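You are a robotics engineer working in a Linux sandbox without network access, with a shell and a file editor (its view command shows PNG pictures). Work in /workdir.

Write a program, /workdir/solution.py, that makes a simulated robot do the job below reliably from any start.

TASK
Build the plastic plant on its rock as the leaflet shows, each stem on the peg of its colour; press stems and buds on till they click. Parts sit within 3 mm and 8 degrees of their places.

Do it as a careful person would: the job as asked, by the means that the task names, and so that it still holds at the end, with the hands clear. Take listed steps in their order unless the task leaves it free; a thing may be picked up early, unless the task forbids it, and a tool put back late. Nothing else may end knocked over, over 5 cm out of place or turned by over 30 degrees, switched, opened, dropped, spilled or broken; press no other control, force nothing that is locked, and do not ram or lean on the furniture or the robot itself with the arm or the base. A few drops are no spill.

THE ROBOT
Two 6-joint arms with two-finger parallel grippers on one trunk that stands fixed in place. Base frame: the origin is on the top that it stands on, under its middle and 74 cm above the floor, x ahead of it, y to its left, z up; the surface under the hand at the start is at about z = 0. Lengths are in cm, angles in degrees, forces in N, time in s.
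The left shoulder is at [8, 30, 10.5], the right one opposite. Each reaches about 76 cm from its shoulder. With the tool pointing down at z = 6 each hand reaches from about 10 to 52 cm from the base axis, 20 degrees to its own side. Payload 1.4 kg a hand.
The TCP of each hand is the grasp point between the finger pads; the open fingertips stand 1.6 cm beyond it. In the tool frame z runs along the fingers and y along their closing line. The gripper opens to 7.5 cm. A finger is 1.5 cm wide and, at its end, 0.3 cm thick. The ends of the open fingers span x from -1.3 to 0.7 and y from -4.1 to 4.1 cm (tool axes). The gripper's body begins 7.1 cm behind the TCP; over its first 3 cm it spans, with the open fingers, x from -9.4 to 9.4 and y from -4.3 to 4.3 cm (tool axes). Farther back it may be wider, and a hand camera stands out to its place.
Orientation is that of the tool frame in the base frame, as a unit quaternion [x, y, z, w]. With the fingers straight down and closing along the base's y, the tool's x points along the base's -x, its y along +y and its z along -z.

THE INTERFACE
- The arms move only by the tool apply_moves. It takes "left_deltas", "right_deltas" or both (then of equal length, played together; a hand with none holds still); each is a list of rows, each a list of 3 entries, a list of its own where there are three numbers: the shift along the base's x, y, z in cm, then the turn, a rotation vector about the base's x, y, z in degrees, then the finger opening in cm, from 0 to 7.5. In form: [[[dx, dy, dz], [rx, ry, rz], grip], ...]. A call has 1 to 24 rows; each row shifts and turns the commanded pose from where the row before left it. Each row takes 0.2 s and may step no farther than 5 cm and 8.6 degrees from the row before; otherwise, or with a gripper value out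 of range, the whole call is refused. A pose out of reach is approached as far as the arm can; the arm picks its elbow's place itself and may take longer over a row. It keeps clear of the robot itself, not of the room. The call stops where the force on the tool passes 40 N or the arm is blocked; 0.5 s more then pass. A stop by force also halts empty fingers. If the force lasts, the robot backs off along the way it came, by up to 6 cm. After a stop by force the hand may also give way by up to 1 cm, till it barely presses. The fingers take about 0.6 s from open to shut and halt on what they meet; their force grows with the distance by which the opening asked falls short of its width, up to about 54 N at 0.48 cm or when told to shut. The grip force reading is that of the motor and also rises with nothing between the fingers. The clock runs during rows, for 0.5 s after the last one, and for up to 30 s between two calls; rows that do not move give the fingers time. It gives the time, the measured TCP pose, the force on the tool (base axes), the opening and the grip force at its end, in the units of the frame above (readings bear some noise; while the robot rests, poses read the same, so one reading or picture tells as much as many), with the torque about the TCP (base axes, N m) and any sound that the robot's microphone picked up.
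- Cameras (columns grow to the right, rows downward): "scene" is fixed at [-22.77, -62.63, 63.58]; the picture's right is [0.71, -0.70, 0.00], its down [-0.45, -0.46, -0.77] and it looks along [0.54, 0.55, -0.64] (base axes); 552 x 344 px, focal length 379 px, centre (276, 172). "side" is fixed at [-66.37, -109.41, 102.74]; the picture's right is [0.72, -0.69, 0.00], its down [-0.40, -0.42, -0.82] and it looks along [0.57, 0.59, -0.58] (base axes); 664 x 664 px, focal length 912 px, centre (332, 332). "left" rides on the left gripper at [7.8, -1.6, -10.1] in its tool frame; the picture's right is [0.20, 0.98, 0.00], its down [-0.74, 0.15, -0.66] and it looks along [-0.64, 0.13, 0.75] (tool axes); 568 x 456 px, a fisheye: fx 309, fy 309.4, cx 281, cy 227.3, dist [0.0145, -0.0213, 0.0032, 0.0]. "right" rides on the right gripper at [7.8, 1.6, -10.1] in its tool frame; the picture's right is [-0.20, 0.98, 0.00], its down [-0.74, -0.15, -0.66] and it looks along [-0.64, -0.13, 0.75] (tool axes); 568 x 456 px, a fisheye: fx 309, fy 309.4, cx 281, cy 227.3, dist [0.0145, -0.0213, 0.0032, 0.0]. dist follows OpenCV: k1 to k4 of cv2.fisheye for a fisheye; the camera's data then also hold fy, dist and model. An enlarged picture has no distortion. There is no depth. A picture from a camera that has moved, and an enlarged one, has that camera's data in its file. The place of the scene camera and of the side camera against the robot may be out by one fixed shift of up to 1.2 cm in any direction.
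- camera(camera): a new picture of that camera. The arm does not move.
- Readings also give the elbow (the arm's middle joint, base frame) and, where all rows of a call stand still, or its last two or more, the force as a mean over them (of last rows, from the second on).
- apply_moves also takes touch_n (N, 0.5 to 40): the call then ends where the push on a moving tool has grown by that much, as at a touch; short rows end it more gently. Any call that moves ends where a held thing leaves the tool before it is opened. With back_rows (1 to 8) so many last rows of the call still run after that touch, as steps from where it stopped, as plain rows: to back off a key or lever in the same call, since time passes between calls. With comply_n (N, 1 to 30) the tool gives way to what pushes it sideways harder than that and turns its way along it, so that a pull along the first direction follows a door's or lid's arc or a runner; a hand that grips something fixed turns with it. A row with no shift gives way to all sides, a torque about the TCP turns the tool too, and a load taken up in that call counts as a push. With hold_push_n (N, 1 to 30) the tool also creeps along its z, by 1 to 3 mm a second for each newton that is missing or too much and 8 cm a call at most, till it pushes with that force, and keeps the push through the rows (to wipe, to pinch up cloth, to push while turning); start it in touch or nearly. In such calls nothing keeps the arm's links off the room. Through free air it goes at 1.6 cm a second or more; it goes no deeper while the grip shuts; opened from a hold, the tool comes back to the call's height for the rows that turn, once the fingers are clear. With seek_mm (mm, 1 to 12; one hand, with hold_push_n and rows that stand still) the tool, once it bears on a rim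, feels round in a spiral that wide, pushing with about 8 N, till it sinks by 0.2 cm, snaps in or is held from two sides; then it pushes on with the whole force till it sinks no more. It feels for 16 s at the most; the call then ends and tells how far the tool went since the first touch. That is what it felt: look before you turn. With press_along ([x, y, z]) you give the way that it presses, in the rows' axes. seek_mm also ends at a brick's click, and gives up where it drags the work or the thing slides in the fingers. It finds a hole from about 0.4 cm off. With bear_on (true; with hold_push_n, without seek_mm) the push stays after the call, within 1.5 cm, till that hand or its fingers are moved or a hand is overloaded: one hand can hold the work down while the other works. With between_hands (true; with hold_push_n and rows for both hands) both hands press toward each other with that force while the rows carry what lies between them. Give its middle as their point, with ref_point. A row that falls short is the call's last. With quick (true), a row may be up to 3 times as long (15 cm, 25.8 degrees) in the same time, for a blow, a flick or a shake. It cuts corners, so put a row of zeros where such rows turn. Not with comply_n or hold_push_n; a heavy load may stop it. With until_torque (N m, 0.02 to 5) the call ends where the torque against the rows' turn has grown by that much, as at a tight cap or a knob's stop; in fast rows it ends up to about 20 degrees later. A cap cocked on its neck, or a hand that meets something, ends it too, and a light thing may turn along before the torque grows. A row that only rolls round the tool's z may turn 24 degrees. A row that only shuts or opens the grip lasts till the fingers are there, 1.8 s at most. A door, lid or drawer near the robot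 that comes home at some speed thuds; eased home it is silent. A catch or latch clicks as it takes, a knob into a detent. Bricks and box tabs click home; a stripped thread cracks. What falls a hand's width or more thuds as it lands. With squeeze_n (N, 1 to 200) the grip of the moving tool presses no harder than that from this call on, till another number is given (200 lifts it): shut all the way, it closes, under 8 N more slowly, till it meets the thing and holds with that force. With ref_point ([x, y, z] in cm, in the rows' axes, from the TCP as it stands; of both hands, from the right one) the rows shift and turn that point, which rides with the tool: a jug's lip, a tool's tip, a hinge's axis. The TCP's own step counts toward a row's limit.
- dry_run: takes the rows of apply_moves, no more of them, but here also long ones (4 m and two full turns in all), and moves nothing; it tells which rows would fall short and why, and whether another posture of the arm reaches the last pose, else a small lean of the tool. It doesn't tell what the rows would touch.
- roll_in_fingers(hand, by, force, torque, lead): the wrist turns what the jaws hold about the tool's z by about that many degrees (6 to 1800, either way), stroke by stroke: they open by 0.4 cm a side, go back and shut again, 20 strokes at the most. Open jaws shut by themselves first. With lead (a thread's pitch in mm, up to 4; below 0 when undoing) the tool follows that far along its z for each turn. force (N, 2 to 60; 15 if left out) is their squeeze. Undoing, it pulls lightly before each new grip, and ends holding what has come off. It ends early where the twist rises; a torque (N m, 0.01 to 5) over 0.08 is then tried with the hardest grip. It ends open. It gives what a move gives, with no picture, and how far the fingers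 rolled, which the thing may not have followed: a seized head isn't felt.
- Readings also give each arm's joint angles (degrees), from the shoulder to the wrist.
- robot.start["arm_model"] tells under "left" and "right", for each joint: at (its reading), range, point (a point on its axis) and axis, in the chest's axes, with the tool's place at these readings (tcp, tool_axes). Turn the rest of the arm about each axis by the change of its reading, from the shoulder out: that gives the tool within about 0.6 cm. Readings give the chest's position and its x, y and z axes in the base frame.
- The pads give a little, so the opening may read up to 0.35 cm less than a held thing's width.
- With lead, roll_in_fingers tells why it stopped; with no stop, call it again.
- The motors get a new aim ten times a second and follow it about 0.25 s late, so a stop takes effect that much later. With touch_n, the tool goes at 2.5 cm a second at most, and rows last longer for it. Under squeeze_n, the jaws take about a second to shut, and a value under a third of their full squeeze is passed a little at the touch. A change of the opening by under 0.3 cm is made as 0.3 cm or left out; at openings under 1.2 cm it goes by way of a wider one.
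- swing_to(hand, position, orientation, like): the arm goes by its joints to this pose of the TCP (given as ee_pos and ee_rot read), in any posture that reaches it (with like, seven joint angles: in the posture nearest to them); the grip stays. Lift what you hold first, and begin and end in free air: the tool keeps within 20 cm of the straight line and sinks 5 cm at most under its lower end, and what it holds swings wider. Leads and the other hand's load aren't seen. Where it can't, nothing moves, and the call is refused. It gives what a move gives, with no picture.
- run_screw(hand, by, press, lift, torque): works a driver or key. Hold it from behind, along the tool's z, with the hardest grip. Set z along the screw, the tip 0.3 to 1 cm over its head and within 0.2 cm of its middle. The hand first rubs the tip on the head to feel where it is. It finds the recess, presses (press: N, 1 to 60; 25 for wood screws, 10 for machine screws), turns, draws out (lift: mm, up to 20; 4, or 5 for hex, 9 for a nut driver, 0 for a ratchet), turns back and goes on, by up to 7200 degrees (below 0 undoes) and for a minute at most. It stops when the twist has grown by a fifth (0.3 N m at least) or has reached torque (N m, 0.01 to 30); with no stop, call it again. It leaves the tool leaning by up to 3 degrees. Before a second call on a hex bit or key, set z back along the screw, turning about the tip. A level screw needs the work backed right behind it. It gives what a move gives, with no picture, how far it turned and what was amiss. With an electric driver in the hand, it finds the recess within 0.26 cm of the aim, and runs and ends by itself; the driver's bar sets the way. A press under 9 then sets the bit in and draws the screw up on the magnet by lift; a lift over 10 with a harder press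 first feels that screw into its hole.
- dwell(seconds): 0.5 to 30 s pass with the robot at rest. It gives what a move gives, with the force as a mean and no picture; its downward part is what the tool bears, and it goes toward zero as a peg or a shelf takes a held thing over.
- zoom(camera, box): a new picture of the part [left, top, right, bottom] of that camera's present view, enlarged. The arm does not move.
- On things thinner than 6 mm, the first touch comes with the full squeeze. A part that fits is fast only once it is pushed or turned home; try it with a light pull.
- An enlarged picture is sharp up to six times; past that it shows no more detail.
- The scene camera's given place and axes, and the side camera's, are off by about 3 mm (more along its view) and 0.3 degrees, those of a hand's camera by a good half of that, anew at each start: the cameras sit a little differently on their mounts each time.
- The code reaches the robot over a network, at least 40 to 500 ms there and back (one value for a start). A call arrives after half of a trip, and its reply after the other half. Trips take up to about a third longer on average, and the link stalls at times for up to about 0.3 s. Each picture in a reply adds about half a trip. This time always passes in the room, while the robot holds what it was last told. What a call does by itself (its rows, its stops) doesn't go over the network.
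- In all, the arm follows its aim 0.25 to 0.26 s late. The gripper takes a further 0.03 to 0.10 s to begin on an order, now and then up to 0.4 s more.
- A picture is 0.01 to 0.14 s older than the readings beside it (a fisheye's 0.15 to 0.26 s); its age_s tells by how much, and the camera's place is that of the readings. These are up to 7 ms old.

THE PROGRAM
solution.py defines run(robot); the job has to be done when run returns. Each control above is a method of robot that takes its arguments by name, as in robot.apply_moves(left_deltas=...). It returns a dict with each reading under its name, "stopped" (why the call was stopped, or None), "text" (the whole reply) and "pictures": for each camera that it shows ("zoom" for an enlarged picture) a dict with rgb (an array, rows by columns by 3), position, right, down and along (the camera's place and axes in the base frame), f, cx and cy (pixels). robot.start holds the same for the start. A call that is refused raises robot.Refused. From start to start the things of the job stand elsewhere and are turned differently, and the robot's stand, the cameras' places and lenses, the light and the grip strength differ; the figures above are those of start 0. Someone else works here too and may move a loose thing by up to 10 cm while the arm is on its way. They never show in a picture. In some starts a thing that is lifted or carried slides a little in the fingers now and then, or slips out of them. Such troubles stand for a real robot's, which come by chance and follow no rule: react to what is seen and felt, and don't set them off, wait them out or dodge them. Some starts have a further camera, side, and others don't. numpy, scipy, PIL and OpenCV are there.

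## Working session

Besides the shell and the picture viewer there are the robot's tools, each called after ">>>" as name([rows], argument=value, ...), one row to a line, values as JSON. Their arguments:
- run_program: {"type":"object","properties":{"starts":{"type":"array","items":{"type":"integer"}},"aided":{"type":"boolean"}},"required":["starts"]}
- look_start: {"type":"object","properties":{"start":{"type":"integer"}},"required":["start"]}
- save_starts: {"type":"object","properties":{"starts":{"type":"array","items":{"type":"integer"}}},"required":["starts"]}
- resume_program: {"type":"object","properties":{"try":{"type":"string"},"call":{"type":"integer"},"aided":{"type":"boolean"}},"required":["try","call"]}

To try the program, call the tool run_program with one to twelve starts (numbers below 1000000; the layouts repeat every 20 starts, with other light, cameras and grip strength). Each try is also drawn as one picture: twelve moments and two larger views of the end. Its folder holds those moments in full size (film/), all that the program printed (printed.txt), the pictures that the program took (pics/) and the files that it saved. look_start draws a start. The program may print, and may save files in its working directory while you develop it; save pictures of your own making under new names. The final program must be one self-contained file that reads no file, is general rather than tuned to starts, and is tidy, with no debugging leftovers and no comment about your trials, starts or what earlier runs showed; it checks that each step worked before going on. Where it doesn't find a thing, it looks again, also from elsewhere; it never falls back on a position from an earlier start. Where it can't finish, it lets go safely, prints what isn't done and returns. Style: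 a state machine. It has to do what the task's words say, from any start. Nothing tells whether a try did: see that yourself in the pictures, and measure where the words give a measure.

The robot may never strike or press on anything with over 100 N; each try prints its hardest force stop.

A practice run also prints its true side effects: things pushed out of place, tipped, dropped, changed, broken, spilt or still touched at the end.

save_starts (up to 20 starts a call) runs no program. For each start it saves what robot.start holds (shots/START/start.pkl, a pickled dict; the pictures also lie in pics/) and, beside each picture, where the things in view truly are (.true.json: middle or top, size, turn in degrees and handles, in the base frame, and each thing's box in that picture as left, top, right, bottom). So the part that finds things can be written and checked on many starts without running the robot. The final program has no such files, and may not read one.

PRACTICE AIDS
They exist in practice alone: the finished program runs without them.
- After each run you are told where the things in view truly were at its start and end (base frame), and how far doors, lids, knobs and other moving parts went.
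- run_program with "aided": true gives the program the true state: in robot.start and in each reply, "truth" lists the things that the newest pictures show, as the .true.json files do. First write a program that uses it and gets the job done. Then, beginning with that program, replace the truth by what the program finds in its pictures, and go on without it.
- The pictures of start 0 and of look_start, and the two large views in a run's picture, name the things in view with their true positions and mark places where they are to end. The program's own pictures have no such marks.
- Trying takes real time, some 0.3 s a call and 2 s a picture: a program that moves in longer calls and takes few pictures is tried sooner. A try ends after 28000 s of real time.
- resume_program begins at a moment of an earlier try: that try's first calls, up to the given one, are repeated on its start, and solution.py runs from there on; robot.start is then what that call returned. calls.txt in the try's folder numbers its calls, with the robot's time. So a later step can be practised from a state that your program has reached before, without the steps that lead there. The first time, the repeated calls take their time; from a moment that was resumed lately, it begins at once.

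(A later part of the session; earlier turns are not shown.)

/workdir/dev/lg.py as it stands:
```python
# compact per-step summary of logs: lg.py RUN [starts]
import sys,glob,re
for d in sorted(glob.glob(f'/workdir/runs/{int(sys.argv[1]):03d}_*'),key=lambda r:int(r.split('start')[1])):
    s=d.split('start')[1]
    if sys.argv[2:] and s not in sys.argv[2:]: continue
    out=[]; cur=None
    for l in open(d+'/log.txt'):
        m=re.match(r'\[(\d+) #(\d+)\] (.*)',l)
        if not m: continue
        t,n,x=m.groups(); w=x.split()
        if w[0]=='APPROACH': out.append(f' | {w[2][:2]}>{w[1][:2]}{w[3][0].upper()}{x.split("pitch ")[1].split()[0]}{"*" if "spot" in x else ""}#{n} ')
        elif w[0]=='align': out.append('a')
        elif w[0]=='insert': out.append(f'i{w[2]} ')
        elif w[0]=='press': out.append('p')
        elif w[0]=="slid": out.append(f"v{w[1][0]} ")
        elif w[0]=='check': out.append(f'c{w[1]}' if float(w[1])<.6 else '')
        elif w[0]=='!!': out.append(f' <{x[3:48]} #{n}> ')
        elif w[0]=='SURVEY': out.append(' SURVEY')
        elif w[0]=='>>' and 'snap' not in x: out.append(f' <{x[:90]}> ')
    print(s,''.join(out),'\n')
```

```bash
cd /workdir; cut -c1-170 runs/040_start46/log.txt | head -70; cd dev; (python3 fake.py 0 2 6 7 15 9 > ../tmp/fake.txt 2>&1 &)
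```

```text
[0 #0] !! resume 037_start46 133
[0 #50] RECOVER
[222 #51] check 0.37 [-0.77  0.28  0.16] spin 0
[233 #52] check 0.30 [-0.05 -0.98  0.34] spin 0
[233 #52] SURVEY
[246 #55] CHOOSE
[246 #55] call 155
[246 #55] APPROACH black black left [34.48 29.7   2.16] pitch 88 
[255 #56] GRASP
[265 #57] load 1.00 [-0.15  0.11  0.35] turn 1 1.28
[265 #57] HOLD_OUT
[274 #58] load 1.00 [-0.01 -0.03 -0.01] turn 1 1.28
[274 #58] TAKE_OVER
[281 #59] offer 0.97 [ 0.98  1.75 -0.18] tilt 48 2.7923145750093523 [ 23.56 -16.15  88.17  42.64  46.07 -19.67]
[293 #60] taker 0.24 [-0.88 -1.63 -0.27] 1.28 [0.24 0.4  0.36] [ 0.02  0.19 -0.21]
[307 #61] load 0.91 [-0.43 -0.65  0.28] turn 1 0.24
[307 #61] CARRY
[307 #61] !! cannot go on as held
[307 #61] SET_DOWN
[331 #61] CHOOSE
[331 #61] call 193
[331 #61] APPROACH black black left [18.43  9.    0.  ] pitch 22 
[348 #62] GRASP
[360 #63] load 1.00 [-0.08  0.17  0.3 ] turn 2 0.32
[360 #63] CARRY
[382 #64] ALIGN
[382 #66] align 0 [ 0.64 -0.1  -2.24] [-0.5  1.4  0. ] miss 1.26 gap 2.24
[386 #68] align 1 [-0.2   0.03 -0.8 ] [-0.5  3.1 -0. ] miss 0.03 gap 0.80
[390 #70] align 2 [-0.2   0.12 -0.72] [ 0.5  1.7 -0.1] miss 0.11 gap 0.72
[393 #72] align 3 [-0.21  0.01 -0.74] [ 0.2  1.4 -0. ] miss 0.01 gap 0.74
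[393 #72] INSERT
[396 #73] insert 0 0.60 [ 0.6 -0.7  0.5]
[396 #73] PRESS
[396 #73] lean [ 0.1  -1.28  0.  ]
[398 #73]    >> None ['heard: snap']
[398 #73] press 5 [ 0.06 -0.02 -0.41] [ 3.47 -0.71  6.29] 0.32
[400 #73] RELEASE
[418 #74] check 0.96 [ 0.62 -0.24 -1.25] spin 0
[418 #74] CONFIRM
[418 #74] CHOOSE
[418 #74] call 241
[421 #74] !! real time 234 cpu 10
```

>>> run_program(starts=[60,62,66,67,71,74,75,78])

```text
start 60: the program ran to its end; ended at 1658 s after 927 calls; force stops 0; side effects: none; picture: runs/041_start60/film.png
truly, at the start (base frame, cm): cast rock base middle [33.0, -8.0, 1.4], turned -90.0 degrees; broad green leaf ring middle [45.0, 8.8, 1.3], turned 90.0 degrees; feathery teal leaf ring middle [45.0, 16.7, 1.3], turned 113.0 degrees; feathery teal leaf ring middle [36.0, 16.7, 1.3], turned 136.0 degrees; red leaf ring middle [33.7, -32.7, 1.3], turned 159.0 degrees; small yellow leaf ring middle [33.8, -40.7, 1.3], turned -178.0 degrees; broad green leaf ring middle [36.0, 24.6, 1.3], turned 101.0 degrees; broad green leaf ring middle [36.0, 8.8, 1.3], turned 124.0 degrees; feathery teal leaf ring middle [27.0, 24.6, 1.3], turned 147.0 degrees; feathery teal leaf ring middle [27.0, 16.7, 1.3], turned 170.0 degrees; red leaf ring middle [12.4, -42.7, 0.9], turned -158.0 degrees; small yellow leaf ring middle [33.8, -24.7, 1.3], turned -144.0 degrees; broad green leaf ring middle [27.0, 8.8, 1.3], turned 112.0 degrees; red leaf ring middle [26.6, -24.6, 1.3], turned 135.0 degrees; small yellow leaf ring middle [26.7, -32.7, 1.3], turned 158.0 degrees; black plant stem middle [46.0, -40.7, 6.3], turned -90.0 degrees
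truly, at the end (base frame, cm): cast rock base middle [33.0, -8.0, 1.4], turned -90.0 degrees; broad green leaf ring middle [32.9, -8.0, 6.3], turned 57.0 degrees; feathery teal leaf ring middle [32.9, -1.0, 8.1], turned 79.0 degrees; feathery teal leaf ring middle [33.0, -0.9, 6.3], turned 111.0 degrees; red leaf ring middle [32.8, -15.0, 6.3], turned -168.0 degrees; small yellow leaf ring middle [33.0, -15.0, 8.1], turned -130.0 degrees; broad green leaf ring middle [33.0, -1.0, 4.5], turned 29.0 degrees; broad green leaf ring middle [33.0, -8.0, 4.5], turned 151.0 degrees; feathery teal leaf ring middle [32.9, -8.0, 9.9], turned 47.0 degrees; feathery teal leaf ring middle [33.0, -8.0, 8.1], turned 143.0 degrees; red leaf ring middle [33.1, -7.9, 11.7], turned 14.0 degrees; small yellow leaf ring middle [32.9, -1.0, 11.7], turned -124.0 degrees; broad green leaf ring middle [33.0, -15.0, 4.5], turned 90.0 degrees; red leaf ring middle [32.8, -1.0, 9.9], turned -169.0 degrees; small yellow leaf ring middle [32.9, -8.0, 13.5], turned -142.0 degrees; black plant stem middle [33.0, -1.0, 7.7], turned -22.0 degrees
real time 2040 cpu 85

start 62: the program ran to its end; ended at 1894 s after 952 calls; force stops 0; side effects: none; picture: runs/041_start62/film.png
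truly, at the start (base frame, cm): cast rock base middle [33.0, 2.0, 1.4], turned -90.0 degrees; broad green leaf ring middle [45.0, 18.8, 1.3], turned 90.0 degrees; feathery teal leaf ring middle [45.0, 26.7, 1.3], turned 113.0 degrees; feathery teal leaf ring middle [36.0, 26.7, 1.3], turned 136.0 degrees; red leaf ring middle [33.7, -22.7, 1.3], turned 159.0 degrees; small yellow leaf ring middle [33.8, -30.7, 1.3], turned -178.0 degrees; broad green leaf ring middle [36.0, 34.6, 1.3], turned 101.0 degrees; broad green leaf ring middle [36.0, 18.8, 1.3], turned 124.0 degrees; feathery teal leaf ring middle [27.0, 34.6, 1.3], turned 147.0 degrees; feathery teal leaf ring middle [27.0, 26.7, 1.3], turned 170.0 degrees; red leaf ring middle [15.5, -33.1, 0.9], turned -100.0 degrees; small yellow leaf ring middle [33.8, -14.7, 1.3], turned -144.0 degrees; broad green leaf ring middle [27.0, 18.8, 1.3], turned 112.0 degrees; red leaf ring middle [26.6, -14.6, 1.3], turned 135.0 degrees; small yellow leaf ring middle [26.7, -22.7, 1.3], turned 158.0 degrees; black plant stem middle [46.0, -30.7, 6.3], turned -90.0 degrees
truly, at the end (base frame, cm): cast rock base middle [33.0, 2.0, 1.4], turned -90.0 degrees; broad green leaf ring middle [33.0, 2.0, 6.3], turned 57.0 degrees; feathery teal leaf ring middle [32.9, 9.0, 8.1], turned 80.0 degrees; feathery teal leaf ring middle [32.9, 9.0, 6.3], turned 116.0 degrees; red leaf ring middle [32.9, -5.0, 6.3], turned -167.0 degrees; small yellow leaf ring middle [32.9, 9.0, 11.7], turned -124.0 degrees; broad green leaf ring middle [32.9, 9.0, 4.5], turned 30.0 degrees; broad green leaf ring middle [33.0, -5.0, 4.5], turned 91.0 degrees; feathery teal leaf ring middle [33.0, 2.0, 8.1], turned 79.0 degrees; feathery teal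 leaf ring middle [33.0, 2.0, 9.9], turned 107.0 degrees; red leaf ring middle [33.1, 1.9, 11.7], turned -43.0 degrees; small yellow leaf ring middle [33.0, -5.0, 8.1], turned -130.0 degrees; broad green leaf ring middle [33.0, 2.0, 4.5], turned 91.0 degrees; red leaf ring middle [32.9, 9.1, 9.9], turned 139.0 degrees; small yellow leaf ring middle [32.9, 2.0, 13.5], turned -146.0 degrees; black plant stem middle [33.0, 9.0, 7.7], turned -31.0 degrees
approach: the part is not where it was
real time 2215 cpu 90

start 66: the program ran to its end; ended at 2754 s after 1393 calls; force stops 0; side effects: none; picture: runs/041_start66/film.png
truly, at the start (base frame, cm): cast rock base middle [33.0, 22.0, 1.4], turned -90.0 degrees; broad green leaf ring middle [45.0, 38.8, 1.3], turned 90.0 degrees; feathery teal leaf ring middle [45.0, 46.7, 1.3], turned 113.0 degrees; feathery teal leaf ring middle [36.0, 46.7, 1.3], turned 136.0 degrees; red leaf ring middle [33.7, -2.7, 1.3], turned 159.0 degrees; small yellow leaf ring middle [33.8, -10.7, 1.3], turned -178.0 degrees; broad green leaf ring middle [36.0, 54.6, 1.3], turned 101.0 degrees; broad green leaf ring middle [36.0, 38.8, 1.3], turned 124.0 degrees; feathery teal leaf ring middle [27.0, 54.6, 1.3], turned 147.0 degrees; feathery teal leaf ring middle [27.0, 46.7, 1.3], turned 170.0 degrees; red leaf ring middle [9.8, -12.0, 0.9], turned 20.0 degrees; small yellow leaf ring middle [33.8, 5.3, 1.3], turned -144.0 degrees; broad green leaf ring middle [27.0, 38.8, 1.3], turned 112.0 degrees; red leaf ring middle [26.6, 5.4, 1.3], turned 135.0 degrees; small yellow leaf ring middle [26.7, -2.7, 1.3], turned 158.0 degrees; black plant stem middle [46.0, -10.7, 6.3], turned -90.0 degrees
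truly, at the end (base frame, cm): cast rock base middle [31.3, 17.9, 2.0], turned -58.0 degrees; broad green leaf ring middle [31.4, 18.3, 6.9], turned 90.0 degrees; feathery teal leaf ring middle [31.4, 18.5, 10.5], turned 135.0 degrees; feathery teal leaf ring middle [31.4, 18.4, 8.7], turned 114.0 degrees; red leaf ring middle [27.6, 24.5, 10.1], turned 173.0 degrees; small yellow leaf ring middle [31.4, 18.8, 14.1], turned -116.0 degrees; broad green leaf ring middle [31.3, 18.1, 5.1], turned 61.0 degrees; broad green leaf ring middle [35.0, 12.2, 5.5], turned 125.0 degrees; feathery teal leaf ring middle [27.7, 24.2, 6.5], turned 98.0 degrees; feathery teal leaf ring middle [27.7, 24.4, 8.3], turned 124.0 degrees; red leaf ring middle [31.2, 18.6, 12.3], turned -164.0 degrees; small yellow leaf ring middle [27.7, 24.6, 11.9], turned -142.0 degrees; broad green leaf ring middle [27.6, 24.1, 4.7], turned 72.0 degrees; red leaf ring middle [34.8, 12.3, 7.3], turned -132.0 degrees; small yellow leaf ring middle [34.9, 12.5, 9.1], turned -139.0 degrees; black plant stem middle [27.6, 24.3, 7.9], turned -68.0 degrees
carry: there is no clear way for the left arm
align: the part does not come to rest over the tip
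align: the brown stem's tip is not in sight
align: the brown stem's tip is not in sight
align: the brown stem's tip is not in sight
not done at the brown peg: pink bud
not done: the purple bud at the black peg has not clicked
real time 3145 cpu 113

start 67: the program ran to its end; ended at 1678 s after 901 calls; force stops 0; side effects: none; picture: runs/041_start67/film.png
truly, at the start (base frame, cm): cast rock base middle [33.0, -3.0, 1.4], turned -90.0 degrees; broad green leaf ring middle [45.0, 13.8, 1.3], turned 90.0 degrees; feathery teal leaf ring middle [45.0, 21.7, 1.3], turned 113.0 degrees; feathery teal leaf ring middle [36.0, 21.7, 1.3], turned 136.0 degrees; red leaf ring middle [33.7, -27.7, 1.3], turned 159.0 degrees; small yellow leaf ring middle [33.8, -35.7, 1.3], turned -178.0 degrees; broad green leaf ring middle [36.0, 29.6, 1.3], turned 101.0 degrees; broad green leaf ring middle [36.0, 13.8, 1.3], turned 124.0 degrees; feathery teal leaf ring middle [27.0, 29.6, 1.3], turned 147.0 degrees; feathery teal leaf ring middle [27.0, 21.7, 1.3], turned 170.0 degrees; red leaf ring middle [26.5, -41.7, 1.0], turned -149.0 degrees; small yellow leaf ring middle [33.8, -19.7, 1.3], turned -144.0 degrees; broad green leaf ring middle [27.0, 13.8, 1.3], turned 112.0 degrees; red leaf ring middle [26.6, -19.6, 1.3], turned 135.0 degrees; small yellow leaf ring middle [26.7, -27.7, 1.3], turned 158.0 degrees; black plant stem middle [46.0, -35.7, 6.3], turned -90.0 degrees
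truly, at the end (base frame, cm): cast rock base middle [33.0, -3.0, 1.4], turned -90.0 degrees; broad green leaf ring middle [33.0, -3.0, 6.3], turned 54.0 degrees; feathery teal leaf ring middle [33.0, 4.0, 8.1], turned 79.0 degrees; feathery teal leaf ring middle [33.0, 4.0, 6.3], turned 114.0 degrees; red leaf ring middle [32.9, -10.0, 6.3], turned -165.0 degrees; small yellow leaf ring middle [33.0, 4.0, 11.7], turned -124.0 degrees; broad green leaf ring middle [33.0, -3.0, 4.5], turned 28.0 degrees; broad green leaf ring middle [33.0, 4.0, 4.5], turned 89.0 degrees; feathery teal leaf ring middle [33.0, -3.0, 9.9], turned 44.0 degrees; feathery teal leaf ring middle [33.0, -3.0, 8.1], turned 139.0 degrees; red leaf ring middle [33.1, -3.0, 11.7], turned -42.0 degrees; small yellow leaf ring middle [32.9, -10.0, 8.1], turned -128.0 degrees; broad green leaf ring middle [33.0, -10.0, 4.5], turned 91.0 degrees; red leaf ring middle [33.0, 4.1, 9.9], turned 141.0 degrees; small yellow leaf ring middle [33.0, -3.0, 13.5], turned -144.0 degrees; black plant stem middle [33.0, 4.0, 7.7], turned -27.0 degrees
real time 2061 cpu 84

start 71: the program ran to its end; ended at 1637 s after 908 calls; force stops 0; side effects: none; picture: runs/041_start71/film.png
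truly, at the start (base frame, cm): cast rock base middle [33.0, 2.0, 1.4], turned -90.0 degrees; broad green leaf ring middle [45.0, 18.8, 1.3], turned 90.0 degrees; feathery teal leaf ring middle [45.0, 26.7, 1.3], turned 113.0 degrees; feathery teal leaf ring middle [36.0, 26.7, 1.3], turned 136.0 degrees; red leaf ring middle [33.7, -22.7, 1.3], turned 159.0 degrees; small yellow leaf ring middle [33.8, -30.7, 1.3], turned -178.0 degrees; broad green leaf ring middle [36.0, 34.6, 1.3], turned 101.0 degrees; broad green leaf ring middle [36.0, 18.8, 1.3], turned 124.0 degrees; feathery teal leaf ring middle [27.0, 34.6, 1.3], turned 147.0 degrees; feathery teal leaf ring middle [27.0, 26.7, 1.3], turned 170.0 degrees; red leaf ring middle [16.1, -38.4, 0.9], turned -49.0 degrees; small yellow leaf ring middle [33.8, -14.7, 1.3], turned -144.0 degrees; broad green leaf ring middle [27.0, 18.8, 1.3], turned 112.0 degrees; red leaf ring middle [26.6, -14.6, 1.3], turned 135.0 degrees; small yellow leaf ring middle [26.7, -22.7, 1.3], turned 158.0 degrees; black plant stem middle [46.0, -30.7, 6.3], turned -90.0 degrees
truly, at the end (base frame, cm): cast rock base middle [33.0, 2.0, 1.4], turned -90.0 degrees; broad green leaf ring middle [33.0, 2.0, 6.3], turned 54.0 degrees; feathery teal leaf ring middle [33.0, 9.0, 8.1], turned 80.0 degrees; feathery teal leaf ring middle [33.0, 9.0, 6.3], turned 115.0 degrees; red leaf ring middle [32.9, -5.0, 6.3], turned -168.0 degrees; small yellow leaf ring middle [33.0, 9.0, 11.7], turned -124.0 degrees; broad green leaf ring middle [33.0, 9.0, 4.5], turned 30.0 degrees; broad green leaf ring middle [33.0, -5.0, 4.5], turned 90.0 degrees; feathery teal leaf ring middle [33.0, 2.0, 8.1], turned 77.0 degrees; feathery teal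 leaf ring middle [33.0, 2.1, 9.9], turned 104.0 degrees; red leaf ring middle [33.1, 2.0, 11.7], turned 8.0 degrees; small yellow leaf ring middle [33.0, -5.0, 8.1], turned -130.0 degrees; broad green leaf ring middle [33.0, 2.0, 4.5], turned 88.0 degrees; red leaf ring middle [32.9, 9.1, 9.9], turned 140.0 degrees; small yellow leaf ring middle [33.0, 2.0, 13.5], turned -147.0 degrees; black plant stem middle [33.0, 9.0, 7.7], turned -34.0 degrees
real time 1943 cpu 86

start 74: the program ran to its end; ended at 1731 s after 928 calls; force stops 0; side effects: none; picture: runs/041_start74/film.png
truly, at the start (base frame, cm): cast rock base middle [33.4, 1.9, 1.4], turned -90.0 degrees; broad green leaf ring middle [45.3, 18.8, 1.3], turned 90.0 degrees; feathery teal leaf ring middle [45.3, 26.7, 1.3], turned 113.0 degrees; feathery teal leaf ring middle [36.3, 26.6, 1.3], turned 136.0 degrees; red leaf ring middle [34.2, -22.7, 1.3], turned 159.0 degrees; small yellow leaf ring middle [34.4, -30.8, 1.3], turned -178.0 degrees; broad green leaf ring middle [36.2, 34.5, 1.3], turned 101.0 degrees; broad green leaf ring middle [36.3, 18.7, 1.3], turned 124.0 degrees; feathery teal leaf ring middle [27.2, 34.5, 1.3], turned 147.0 degrees; feathery teal leaf ring middle [27.3, 26.6, 1.3], turned 170.0 degrees; red leaf ring middle [27.1, -30.8, 1.3], turned -167.0 degrees; small yellow leaf ring middle [34.3, -14.8, 1.3], turned -144.0 degrees; broad green leaf ring middle [27.3, 18.7, 1.3], turned 112.0 degrees; red leaf ring middle [27.1, -14.7, 1.3], turned 135.0 degrees; small yellow leaf ring middle [27.2, -22.8, 1.3], turned 158.0 degrees; black plant stem middle [46.6, -30.7, 6.3], turned -90.0 degrees
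truly, at the end (base frame, cm): cast rock base middle [33.4, 1.9, 1.4], turned -90.0 degrees; broad green leaf ring middle [33.4, 1.9, 6.3], turned 57.0 degrees; feathery teal leaf ring middle [33.3, 8.9, 8.1], turned 82.0 degrees; feathery teal leaf ring middle [33.4, 8.9, 6.3], turned 118.0 degrees; red leaf ring middle [33.3, -5.1, 6.3], turned -168.0 degrees; small yellow leaf ring middle [33.4, 8.9, 11.7], turned -124.0 degrees; broad green leaf ring middle [33.4, -5.1, 4.5], turned 32.0 degrees; broad green leaf ring middle [33.3, 8.9, 4.5], turned 92.0 degrees; feathery teal leaf ring middle [33.3, 2.0, 9.9], turned 107.0 degrees; feathery teal leaf ring middle [33.3, 1.9, 8.1], turned 142.0 degrees; red leaf ring middle [33.4, 1.8, 11.7], turned -95.0 degrees; small yellow leaf ring middle [33.4, -5.1, 8.1], turned -129.0 degrees; broad green leaf ring middle [33.4, 1.9, 4.5], turned 91.0 degrees; red leaf ring middle [33.3, 9.0, 9.9], turned 140.0 degrees; small yellow leaf ring middle [33.4, 1.9, 13.5], turned 170.0 degrees; black plant stem middle [33.3, 8.9, 7.7], turned -32.0 degrees
approach: the part is not where it was
real time 2080 cpu 84

start 75: the program ran to its end; ended at 2531 s after 1305 calls; force stops 0; side effects: none; picture: runs/041_start75/film.png
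truly, at the start (base frame, cm): cast rock base middle [33.0, 7.0, 1.4], turned -90.0 degrees; broad green leaf ring middle [45.0, 23.8, 1.3], turned 90.0 degrees; feathery teal leaf ring middle [45.0, 31.7, 1.3], turned 113.0 degrees; feathery teal leaf ring middle [36.0, 31.7, 1.3], turned 136.0 degrees; red leaf ring middle [33.7, -17.7, 1.3], turned 159.0 degrees; small yellow leaf ring middle [33.8, -25.7, 1.3], turned -178.0 degrees; broad green leaf ring middle [36.0, 39.6, 1.3], turned 101.0 degrees; broad green leaf ring middle [36.0, 23.8, 1.3], turned 124.0 degrees; feathery teal leaf ring middle [27.0, 39.6, 1.3], turned 147.0 degrees; feathery teal leaf ring middle [27.0, 31.7, 1.3], turned 170.0 degrees; red leaf ring middle [26.6, -25.7, 1.3], turned -167.0 degrees; small yellow leaf ring middle [33.8, -9.7, 1.3], turned -144.0 degrees; broad green leaf ring middle [27.0, 23.8, 1.3], turned 112.0 degrees; red leaf ring middle [26.6, -9.6, 1.3], turned 135.0 degrees; small yellow leaf ring middle [26.7, -17.7, 1.3], turned 158.0 degrees; black plant stem middle [46.0, -25.7, 6.3], turned -90.0 degrees
truly, at the end (base frame, cm): cast rock base middle [33.0, 7.0, 1.4], turned -90.0 degrees; broad green leaf ring middle [33.0, 7.0, 6.3], turned 56.0 degrees; feathery teal leaf ring middle [33.0, 14.0, 8.1], turned 81.0 degrees; feathery teal leaf ring middle [33.0, 14.0, 6.3], turned 117.0 degrees; red leaf ring middle [32.9, -0.1, 6.3], turned -167.0 degrees; small yellow leaf ring middle [33.0, 6.9, 13.5], turned -145.0 degrees; broad green leaf ring middle [33.0, 0.0, 4.5], turned 33.0 degrees; broad green leaf ring middle [33.0, 14.0, 4.5], turned 90.0 degrees; feathery teal leaf ring middle [32.9, 7.0, 8.1], turned 79.0 degrees; feathery teal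 leaf ring middle [32.9, 7.0, 9.9], turned 107.0 degrees; red leaf ring middle [33.0, 6.9, 11.7], turned -92.0 degrees; small yellow leaf ring middle [33.0, 0.0, 8.1], turned -129.0 degrees; broad green leaf ring middle [33.0, 7.0, 4.5], turned 89.0 degrees; red leaf ring middle [32.9, 14.0, 9.9], turned -168.0 degrees; small yellow leaf ring middle [33.0, 14.0, 11.7], turned -169.0 degrees; black plant stem middle [33.0, 14.0, 7.7], turned -36.0 degrees
align: the brown stem's tip is not in sight
align: the brown stem's tip is not in sight
align: the brown stem's tip is not in sight
align: the part does not come to rest over the tip
align: the part does not come to rest over the tip
real time 3039 cpu 114

start 78: the program ran to its end; ended at 1724 s after 970 calls; force stops 0; side effects: none; picture: runs/041_start78/film.png
truly, at the start (base frame, cm): cast rock base middle [33.0, 2.0, 1.4], turned -90.0 degrees; broad green leaf ring middle [45.0, 18.8, 1.3], turned 90.0 degrees; feathery teal leaf ring middle [45.0, 26.7, 1.3], turned 113.0 degrees; feathery teal leaf ring middle [36.0, 26.7, 1.3], turned 136.0 degrees; red leaf ring middle [33.7, -22.7, 1.3], turned 159.0 degrees; small yellow leaf ring middle [33.8, -30.7, 1.3], turned -178.0 degrees; broad green leaf ring middle [36.0, 34.6, 1.3], turned 101.0 degrees; broad green leaf ring middle [36.0, 18.8, 1.3], turned 124.0 degrees; feathery teal leaf ring middle [27.0, 34.6, 1.3], turned 147.0 degrees; feathery teal leaf ring middle [27.0, 26.7, 1.3], turned 170.0 degrees; red leaf ring middle [26.6, -30.7, 1.3], turned -167.0 degrees; small yellow leaf ring middle [33.8, -14.7, 1.3], turned -144.0 degrees; broad green leaf ring middle [27.0, 18.8, 1.3], turned 112.0 degrees; red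 leaf ring middle [26.6, -14.6, 1.3], turned 135.0 degrees; small yellow leaf ring middle [26.7, -22.7, 1.3], turned 158.0 degrees; black plant stem middle [46.0, -30.7, 6.3], turned -90.0 degrees
truly, at the end (base frame, cm): cast rock base middle [33.0, 2.0, 1.4], turned -90.0 degrees; broad green leaf ring middle [33.0, 2.0, 6.3], turned 55.0 degrees; feathery teal leaf ring middle [33.0, 9.0, 8.1], turned 79.0 degrees; feathery teal leaf ring middle [33.0, 9.0, 6.3], turned 115.0 degrees; red leaf ring middle [32.8, -5.0, 6.3], turned -167.0 degrees; small yellow leaf ring middle [33.0, 9.0, 11.7], turned -125.0 degrees; broad green leaf ring middle [33.0, 9.0, 4.5], turned 29.0 degrees; broad green leaf ring middle [33.0, -5.0, 4.5], turned 89.0 degrees; feathery teal leaf ring middle [33.0, 2.0, 8.1], turned 78.0 degrees; feathery teal leaf ring middle [33.0, 2.0, 9.9], turned 106.0 degrees; red leaf ring middle [33.0, 1.9, 11.7], turned -93.0 degrees; small yellow leaf ring middle [33.0, -5.0, 8.1], turned -131.0 degrees; broad green leaf ring middle [33.0, 2.0, 4.5], turned 90.0 degrees; red leaf ring middle [32.9, 9.0, 9.9], turned 138.0 degrees; small yellow leaf ring middle [32.9, 2.0, 13.5], turned 170.0 degrees; black plant stem middle [33.0, 9.0, 7.7], turned -36.0 degrees
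real time 2099 cpu 88
```

```bash
cd /workdir; cat tmp/fake.txt | cut -c1-420; cd dev; python3 lg.py 41 | cut -c1-500
```

```text
Traceback (most recent call last):
  File "/workdir/dev/fake.py", line 31, in <module>
    rig=Fake(R); rig.legs=[]; sc=layout(s,np.random.default_rng(s)); P=Planner(rig,sc); t0=time.time(); out=[]
                                 ~~~~~~^^^^^^^^^^^^^^^^^^^^^^^^^^^^
  File "/workdir/dev/fake.py", line 21, in layout
    g=resting(KINDS[c],np.array([40,ry+y,0.])); sc.loose.append(Part(KINDS[c],g[0] if rng.random()<.3 else g[rng.integers(1,49)]))
                                                                                                           ~^^^^^^^^^^^^^^^^^^^^
IndexError: list index out of range
60  SURVEY | wh>whR22#43 aaai0.68 p | bl>blR22#54 aaaai0.49 p | br>brR22#67 aaaai0.78 ppp | gr>whR22#80 aai0.72  | gr>blL22#89 aai0.63 v4  | gr>brR22#98 aaaai0.64 v6  | gr>brL30#111 aai0.84 v5  | te>blL22#120 aaaai0.64 v4  | te>blL22#133 aai0.82 v2  | te>brR22#142 aai0.70 v4  | te>brL30#151 aai0.68 v2  | re>whR22#160 aai0.85  | re>blR22#169 aaai0.57  | re>brR22#180 aai0.65  | ye>whR22#189 aaai0.53  | ye>blR22#200 aaai0.77  | ye>brR22#211 aaai0.71  | or>whR22#222 aaai0.66 pp | pu>blR78#233 aaaaai

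62  SURVEY | wh>whR22#42 aaai0.60 ppp | bl>blR22#53 aaai0.66 p | br>brR22#64 aaai0.61 pppp | gr>whL22#75 aai0.77  | gr>blL22#84 aaai0.84 v4  | gr>brL22#95 aai0.68 v6  | gr>brL22#104 aai0.54 v5  | te>blL22#113 aaaai0.67 v4  | te>blL22#126  <approach: the part is not where it was #127>  SURVEY | te>blL22#150 aai0.82 v2  | te>brL22#159 aaaai0.87 v4  | te>brL22#172 aai0.83 v2  | re>whR22#181 ai0.68  | re>blL22#188 aai0.70  | re>brR-15*#197  | re>brR22#199 aai0.64  | ye>whR22#208 aai0.76  | ye>blR30#

66  SURVEY | wh>whL22#34 aaai0.61 pppp | bl>blL38#45 aaai0.59 pppp | br>brL22#56 aaaai0.48 ppp | gr>whL22#69 aaai0.56  | gr>blL22#80 aai0.67 v3  | gr>brL22#89 aaaai0.57 v6  | gr>brL22#102 aaai0.69 v5  <spun 5 #113>  | gr>brL58#113  | te>blL22#115 aai0.59 v4  | te>blL22#124 aaaai0.55 v2  | te>brL22#137 aaai0.60 v4  | te>brL22#148 aaai0.58 v2  | re>whL22#159 aaai0.54  | re>blL22#170 aaai0.66  | re>brL22#181 aai0.55  | ye>whL22#190 aaaai0.68  | ye>blL22#203 aai0.67  | ye>brL22#212 aai0.67  | or>whL

67  SURVEY | wh>whR22#42 aaai0.14 i0.46 ppppp | bl>blR22#54 aaai0.56 p | br>brR22#65 aaai0.50 ppp | gr>whR22#76 aaai0.66 v1  | gr>blL22#87 aaai0.78 v4  | gr>brL22#98 aaai0.65 v5  | gr>brL22#109 aaai0.66 v5  | te>blL22#120 aaai0.81 v4  | te>blL22#131 aaai0.54 v2  | te>brL22#142 aaaai0.72 v4  | te>brL22#155 aaaai0.46 v2  | re>whR22#168 aai0.74  | re>blR22#177 aai0.64  | re>brR22#186 aai0.96  | ye>whR22#195 aaai0.71  | ye>blR22#206 aai0.63  | ye>brR22#215 aai0.82  | or>whR22#224 aaai0.57 pp | pu>bl

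71  SURVEY | wh>whR22#42 aai0.94 p | bl>blR22#51 aaai0.59 p | br>brR22#62 aai0.75 pppp | gr>whL22#71 aai0.94  | gr>blL22#80 aaai0.76 v4  | gr>brL22#91 aaai0.78 v6  | gr>brL22#102 aai0.86 v5  | te>blL22#111 aaai0.69 v4  | te>blL22#122 aaai0.58 v2  | te>brL22#133 aai0.61 v4  | te>brL22#142 aai0.68 v2  | re>whR22#151 aai0.76  | re>blL22#160 aaai0.75  <spun -6 #171>  | re>blL22#171  | re>brR12*#175  | re>brR22#177 aaaai1.04  | ye>whR22#190 aai0.72  | ye>blR30#199 aai0.75  | ye>brR22#208 aaaai0.70  |

74  SURVEY | wh>whR22#39 aaaai0.92 ppp | bl>blR22#52 aai0.57 p | br>brR22#61 aaaai0.53 p | gr>whL22#74 ai0.66  | gr>blL22#81 aaai0.64 v4  | gr>brL22#92 aai0.54 v6  | gr>brL22#101 aaai0.97 v5  | te>blL22#112 aai0.64 v4  | te>blL22#121 aai0.68 v2  | te>brL22#130 aaaaai0.51 v4  | te>brL22#145 aai0.63 v2  | re>whR22#154 aai0.67  | re>blL22#163 aaaai0.65  | re>brR30#176 aai0.76  | ye>whR22#185 aai0.54  | ye>blR30#194 aai0.64  | ye>brR30#203 aai0.64  | or>whR22#212 aai0.64 ppp | pu>blR30#221  <approac

75  SURVEY | wh>whR22#42 aai0.62 ppp | bl>blR30#51 aai0.74 p | br>brR22#60 aaai0.61 pppp | gr>whL22#71 aai0.63  | gr>blL22#80 aai0.53 v4  | gr>brL22#89 ai0.93 v6  | gr>brL22#96 aai0.75 v5  | te>blL22#105 aaai0.66 v4  | te>blL22#116 aaai0.60 v2  | te>brL22#127 aai0.92 v4  | te>brL22#136 aai0.67 v2  | re>whR22#145  | re>whR22#146 aaai0.94  | re>blL22#157 aaai0.69  | re>brR30#168 aai0.85  | ye>whR22#177 aai0.61  | ye>blL22#186 aaai0.82  | ye>brR30#197 aai0.78  | or>whR22#206 aaai0.70 ppp | pu>blR-6

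78  SURVEY | wh>whR22#40 aaaaaaai0.47 pppp | bl>blR22#59 aai0.82 pppp | br>brR22#68 aai0.49 ppp | gr>whL22#77  | gr>whL22#78 aai0.72  | gr>blL22#87 aaai0.75 v4  | gr>brL22#98 aaaai0.63 v6  | gr>brL22#111 aaai0.72 v5  | te>blL22#122 aaaai0.46 v4  | te>blL22#135 aaai0.63 v2  | te>brL22#146 aaai0.49 v4  | te>brL22#157 aai0.81 v2  | re>whR22#166 aaaai0.57  | re>blL22#179 aaai0.62  | re>brR22#190 aai0.81  | ye>whR22#199 aaai0.65  | ye>blR30#210 aaai0.78  | ye>brR22#221 aai0.72  | or>whR22#230 aai0.61
```

```bash
cd /workdir; grep -n '!!\|APPROACH' runs/041_start66/log.txt | cut -c1-150; echo; grep -n '!!\|APPROACH' runs/041_start75/log.txt | cut -c1-150 | tail -32
```

```text
4:[72 #34] APPROACH white white left [46.7  -2.26  0.41] pitch 22 
26:[165 #45] APPROACH black black left [ 46.06 -10.15   0.42] pitch 38 
48:[268 #56] APPROACH brown brown left [46.67  5.69  0.41] pitch 22 
70:[359 #69] APPROACH white green left [36.37 38.69  0.4 ] pitch 22 
86:[425 #80] APPROACH black green left [27.48 38.65  0.4 ] pitch 22 
102:[501 #89] APPROACH brown green left [36.29 54.22  0.4 ] pitch 22 
120:[600 #102] APPROACH brown green left [45.24 38.71  0.4 ] pitch 22 
136:[675 #113] !! spun 5
137:[675 #113] APPROACH brown green left [33.41 22.14  5.54] pitch 58 
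150:[717 #115] APPROACH black teal left [27.45 54.29  0.4 ] pitch 22 
167:[792 #124] APPROACH black teal left [27.44 46.4   0.4 ] pitch 22 
186:[877 #137] APPROACH brown teal left [36.3  46.44  0.4 ] pitch 22 
203:[954 #148] APPROACH brown teal left [45.15 46.46  0.4 ] pitch 22 
221:[1029 #159] APPROACH white red left [27.54  5.66  0.4 ] pitch 22 
238:[1120 #170] APPROACH black red left [34.27 -2.28  0.4 ] pitch 22 
254:[1195 #181] APPROACH brown red left [ 10.7  -11.24   0.41] pitch 22 
269:[1276 #190] APPROACH white yellow left [27.16 -2.25  0.41] pitch 22 
286:[1365 #203] APPROACH black yellow left [34.53  5.7   0.41] pitch 22 
301:[1433 #212] APPROACH brown yellow left [ 34.24 -10.29   0.41] pitch 22 
316:[1511 #221] APPROACH white orange left [ 40.84 -12.07   0.43] pitch 30 
336:[1596 #232] APPROACH black purple right [39.9   0.33  1.12] pitch 78 spot
342:[1636 #234] APPROACH black purple left [33.27  6.59  1.55] pitch 88 
346:[1681 #237] !! carry: there is no clear way for the left arm
350:[1696 #238] !! cannot go on as held
354:[1714 #238] APPROACH black purple left [33.28  6.6   1.55] pitch 88 
371:[1982 #265] !! align: the part does not come to rest over the tip
394:[2332 #298] !! no click
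395:[2332 #298] APPROACH black purple left [33.41 29.14 12.74] pitch 22 
398:[2345 #299] !! no click
399:[2345 #299] APPROACH black purple left [33.41 29.14 12.74] pitch 22 
402:[2349 #300] !! no click
403:[2349 #300] APPROACH black purple left [33.41 29.14 12.74] pitch 22 
406:[2355 #301] !! no click
407:[2355 #301] APPROACH black purple left [33.41 29.14 12.74] pitch 22 
410:[2361 #302] !! no click
413:[2361 #302] APPROACH brown pink left [40.74 -6.78  0.41] pitch 22 
418:[2406 #307] !! align: the brown stem's tip is not in sight
423:[2439 #311] !! align: the brown stem's tip is not in sight
428:[2474 #315] !! align: the brown stem's tip is not in sight
433:[2508 #319] !! align: the brown stem's tip is not in sight
438:[2540 #323] !! align: the brown stem's tip is not in sight
443:[2574 #327] !! align: the brown stem's tip is not in sight
448:[2608 #331] !! align: the brown stem's tip is not in sight
453:[2642 #335] !! align: the brown stem's tip is not in sight
458:[2675 #339] !! align: the brown stem's tip is not in sight
463:[2708 #343] !! align: the brown stem's tip is not in sight
469:[2753 #343] !! not done at the brown peg: pink bud
470:[2753 #343] !! not done: the purple bud at the black peg has not clicked
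471:[2753 #343] !! real time 3145 cpu 113

64:[329 #71] APPROACH white green left [35.94 39.92  0.4 ] pitch 22 
79:[404 #80] APPROACH black green left [35.91 24.24  0.4 ] pitch 22 
95:[469 #89] APPROACH brown green left [26.9  24.21  0.4 ] pitch 22 
110:[525 #96] APPROACH brown green left [44.9  24.26  0.4 ] pitch 22 
127:[586 #105] APPROACH black teal left [35.82 32.09  0.4 ] pitch 22 
144:[659 #116] APPROACH black teal left [44.78 32.12  0.4 ] pitch 22 
162:[735 #127] APPROACH brown teal left [26.92 39.85  0.4 ] pitch 22 
178:[801 #136] APPROACH brown teal left [26.54 31.95  0.41] pitch 22 
195:[865 #145] APPROACH white red right [26.75 -9.25  0.4 ] pitch 22 
198:[879 #146] APPROACH white red right [ 33.93 -17.21   0.4 ] pitch 22 
214:[954 #157] APPROACH black red left [ 28.55 -11.05   0.53] pitch 22 
230:[1036 #168] APPROACH brown red right [ 26.2  -26.08   0.42] pitch 30 
245:[1111 #177] APPROACH white yellow right [33.86 -9.2   0.4 ] pitch 22 
260:[1164 #186] APPROACH black yellow left [ 26.79 -17.28   0.41] pitch 22 
276:[1248 #197] APPROACH brown yellow right [ 33.95 -25.23   0.4 ] pitch 30 
291:[1316 #206] APPROACH white orange right [ 40.22 -27.     0.41] pitch 22 
312:[1405 #217] APPROACH black purple right [ 39.25 -17.35   1.06] pitch -65 spot
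318:[1438 #219] APPROACH black purple right [ 33.25 -15.75   1.39] pitch 68 
332:[1535 #230] !! no click
333:[1535 #230] APPROACH black purple left [32.87 14.53 12.74] pitch 22 
348:[1571 #233] APPROACH brown pink right [ 42.03 -21.58   1.02] pitch 88 
351:[1585 #234] APPROACH brown pink right [ 41.56 -22.09   0.87] pitch 80 
359:[1681 #245] !! align: the brown stem's tip is not in sight
365:[1742 #251] !! align: the brown stem's tip is not in sight
372:[1809 #259] !! align: the brown stem's tip is not in sight
389:[2073 #285] !! align: the part does not come to rest over the tip
393:[2093 #286] !! cannot go on as held
397:[2112 #286] APPROACH brown pink right [ 26.66 -24.12   1.55] pitch 80 
414:[2344 #313] !! align: the part does not come to rest over the tip
431:[2484 #329] !! no click
432:[2484 #329] APPROACH brown pink left [32.9   7.53 14.54] pitch 22 
448:[2530 #332] !! real time 3039 cpu 114
```

```bash
cd /workdir; sed -n 334,412p runs/041_start66/log.txt | cut -c1-170
```

```text
[1596 #232] CHOOSE
[1596 #232] call 853
[1596 #232] APPROACH black purple right [39.9   0.33  1.12] pitch 78 spot
[1612 #233] GRASP
[1622 #234] load 0.93 [ 0.07 -0.03  0.22] turn 6 1.86
[1622 #234] SET_DOWN
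[1636 #234] CHOOSE
[1636 #234] call 872
[1636 #234] APPROACH black purple left [33.27  6.59  1.55] pitch 88 
[1654 #235] GRASP
[1666 #236] load 0.89 [-0.18  0.1   0.16] turn 6 1.83
[1666 #236] CARRY
[1681 #237] !! carry: there is no clear way for the left arm
[1681 #237] RECOVER
[1696 #238] load 0.77 [ 0.21  0.02 -0.09] turn 5 1.83
[1696 #238] CARRY
[1696 #238] !! cannot go on as held
[1696 #238] SET_DOWN
[1714 #238] CHOOSE
[1714 #238] call 906
[1714 #238] APPROACH black purple left [33.28  6.6   1.55] pitch 88 
[1717 #239] GRASP
[1729 #240] load 0.91 [-0.2  -0.05  0.1 ] turn 8 1.86
[1729 #240] CARRY
[1762 #241] ALIGN
[1762 #243] align 0 [ 0.2  -0.32 -3.05] [1.1 6.3 0.1] miss 4.27 gap 3.05
[1775 #245] align 1 [ 0.19  0.1  -0.69] [ 0.2  0.4 -0. ] miss 0.26 gap 0.69
[1794 #247] align 2 [ 0.08  0.08 -0.28] [ 1.9 -2.  -0.1] miss 0.08 gap 0.27
[1818 #249] align 3 [ 0.13  0.1  -0.59] [ 2.2 -0.3 -0.1] miss 0.09 gap 0.59
[1830 #251] align 4 [-0.   -0.06 -0.32] [ 1.5 -2.7 -0. ] miss 0.17 gap 0.32
[1853 #253] align 5 [ 0.09  0.11 -0.36] [ 2.6 -0.7 -0.1] miss 0.13 gap 0.29
[1875 #255] align 6 [ 0.18  0.08 -0.14] [ 3.5 -1.8 -0.2] miss 0.38 gap 0.14
[1883 #257] align 7 [ 0.14  0.07 -0.35] [ 2.1 -0.5 -0.1] miss 0.23 gap 0.35
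[1904 #259] align 8 [ 0.04 -0.01 -0.23] [ 2.7 -2.1 -0.1] miss 0.14 gap 0.23
[1926 #261] align 9 [ 0.08  0.11 -1.02] [-0.5  1.7  0. ] miss 0.26 gap 0.76
[1945 #263] align 10 [-0.01  0.04 -0.51] [ 1.9 -0.3 -0.1] miss 0.24 gap 0.28
[1967 #265] align 11 [-0.01  0.01 -0.51] [ 0.7  0.9 -0. ] miss 0.18 gap 0.35
[1982 #265] !! align: the part does not come to rest over the tip
[1982 #265] RECOVER
[2003 #266] load 0.69 [ 0.26  0.07 -0.14] turn 6 1.83
[2003 #266] CARRY
[2030 #267] ALIGN
[2030 #269] align 0 [ 0.15 -0.43 -3.03] [ 1.7  5.6 -0. ] miss 2.55 gap 3.03
[2048 #271] align 1 [ 0.26  0.23 -0.85] [ 1.8  0.3 -0. ] miss 0.22 gap 0.85
[2068 #273] align 2 [ 0.05  0.05 -0.34] [ 1.6  0.6 -0.1] miss 0.04 gap 0.31
[2068 #273] INSERT
[2071 #274] insert 0 -0.03 [-0.7  1.1 -1.7]
[2085 #275] insert 1 1.90 [ 0.7 -0.2 -0.2]
[2085 #275] SLIDE
[2085 #275] RELEASE
[2087 #275]    >> None ['heard: thud']
[2110 #276] check 0.00 [-0.68 -1.61 -0.94] spin 0
[2122 #277] check 0.00 [-0.86  1.04  1.47] spin 0
[2122 #277] SURVEY
[2232 #288] astray left [-0.38  0.1  -0.01  0.07  0.02 -1.44]
[2275 #292] astray left [-0.51  0.43 -0.23  0.59 -1.32 -1.39]
[2320 #297] check 0.00 [-0.75 -1.54 -1.03] spin 0
[2332 #297] astray right [ 0.11 -0.32  1.21 -0.37 -0.51 -0.15]
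[2332 #298] check 0.00 [-0.9   1.01  1.41] spin 0
[2332 #298] CONFIRM
[2332 #298] !! no click
[2332 #298] APPROACH black purple left [33.41 29.14 12.74] pitch 22 
[2345 #299] check 0.00 [-0.76 -1.63 -0.84] spin 0
[2345 #299] CONFIRM
[2345 #299] !! no click
[2345 #299] APPROACH black purple left [33.41 29.14 12.74] pitch 22 
[2349 #300] check 0.00 [-0.98 -0.22 -0.83] spin 0
[2349 #300] CONFIRM
[2349 #300] !! no click
[2349 #300] APPROACH black purple left [33.41 29.14 12.74] pitch 22 
[2355 #301] check 0.00 [-0.03 -1.97 -0.92] spin 0
[2355 #301] CONFIRM
[2355 #301] !! no click
[2355 #301] APPROACH black purple left [33.41 29.14 12.74] pitch 22 
[2361 #302] check 0.19 [-0.86 -1.27 -0.34] spin 0
[2361 #302] CONFIRM
[2361 #302] !! no click
[2361 #302] CHOOSE
[2361 #302] call 1209
```

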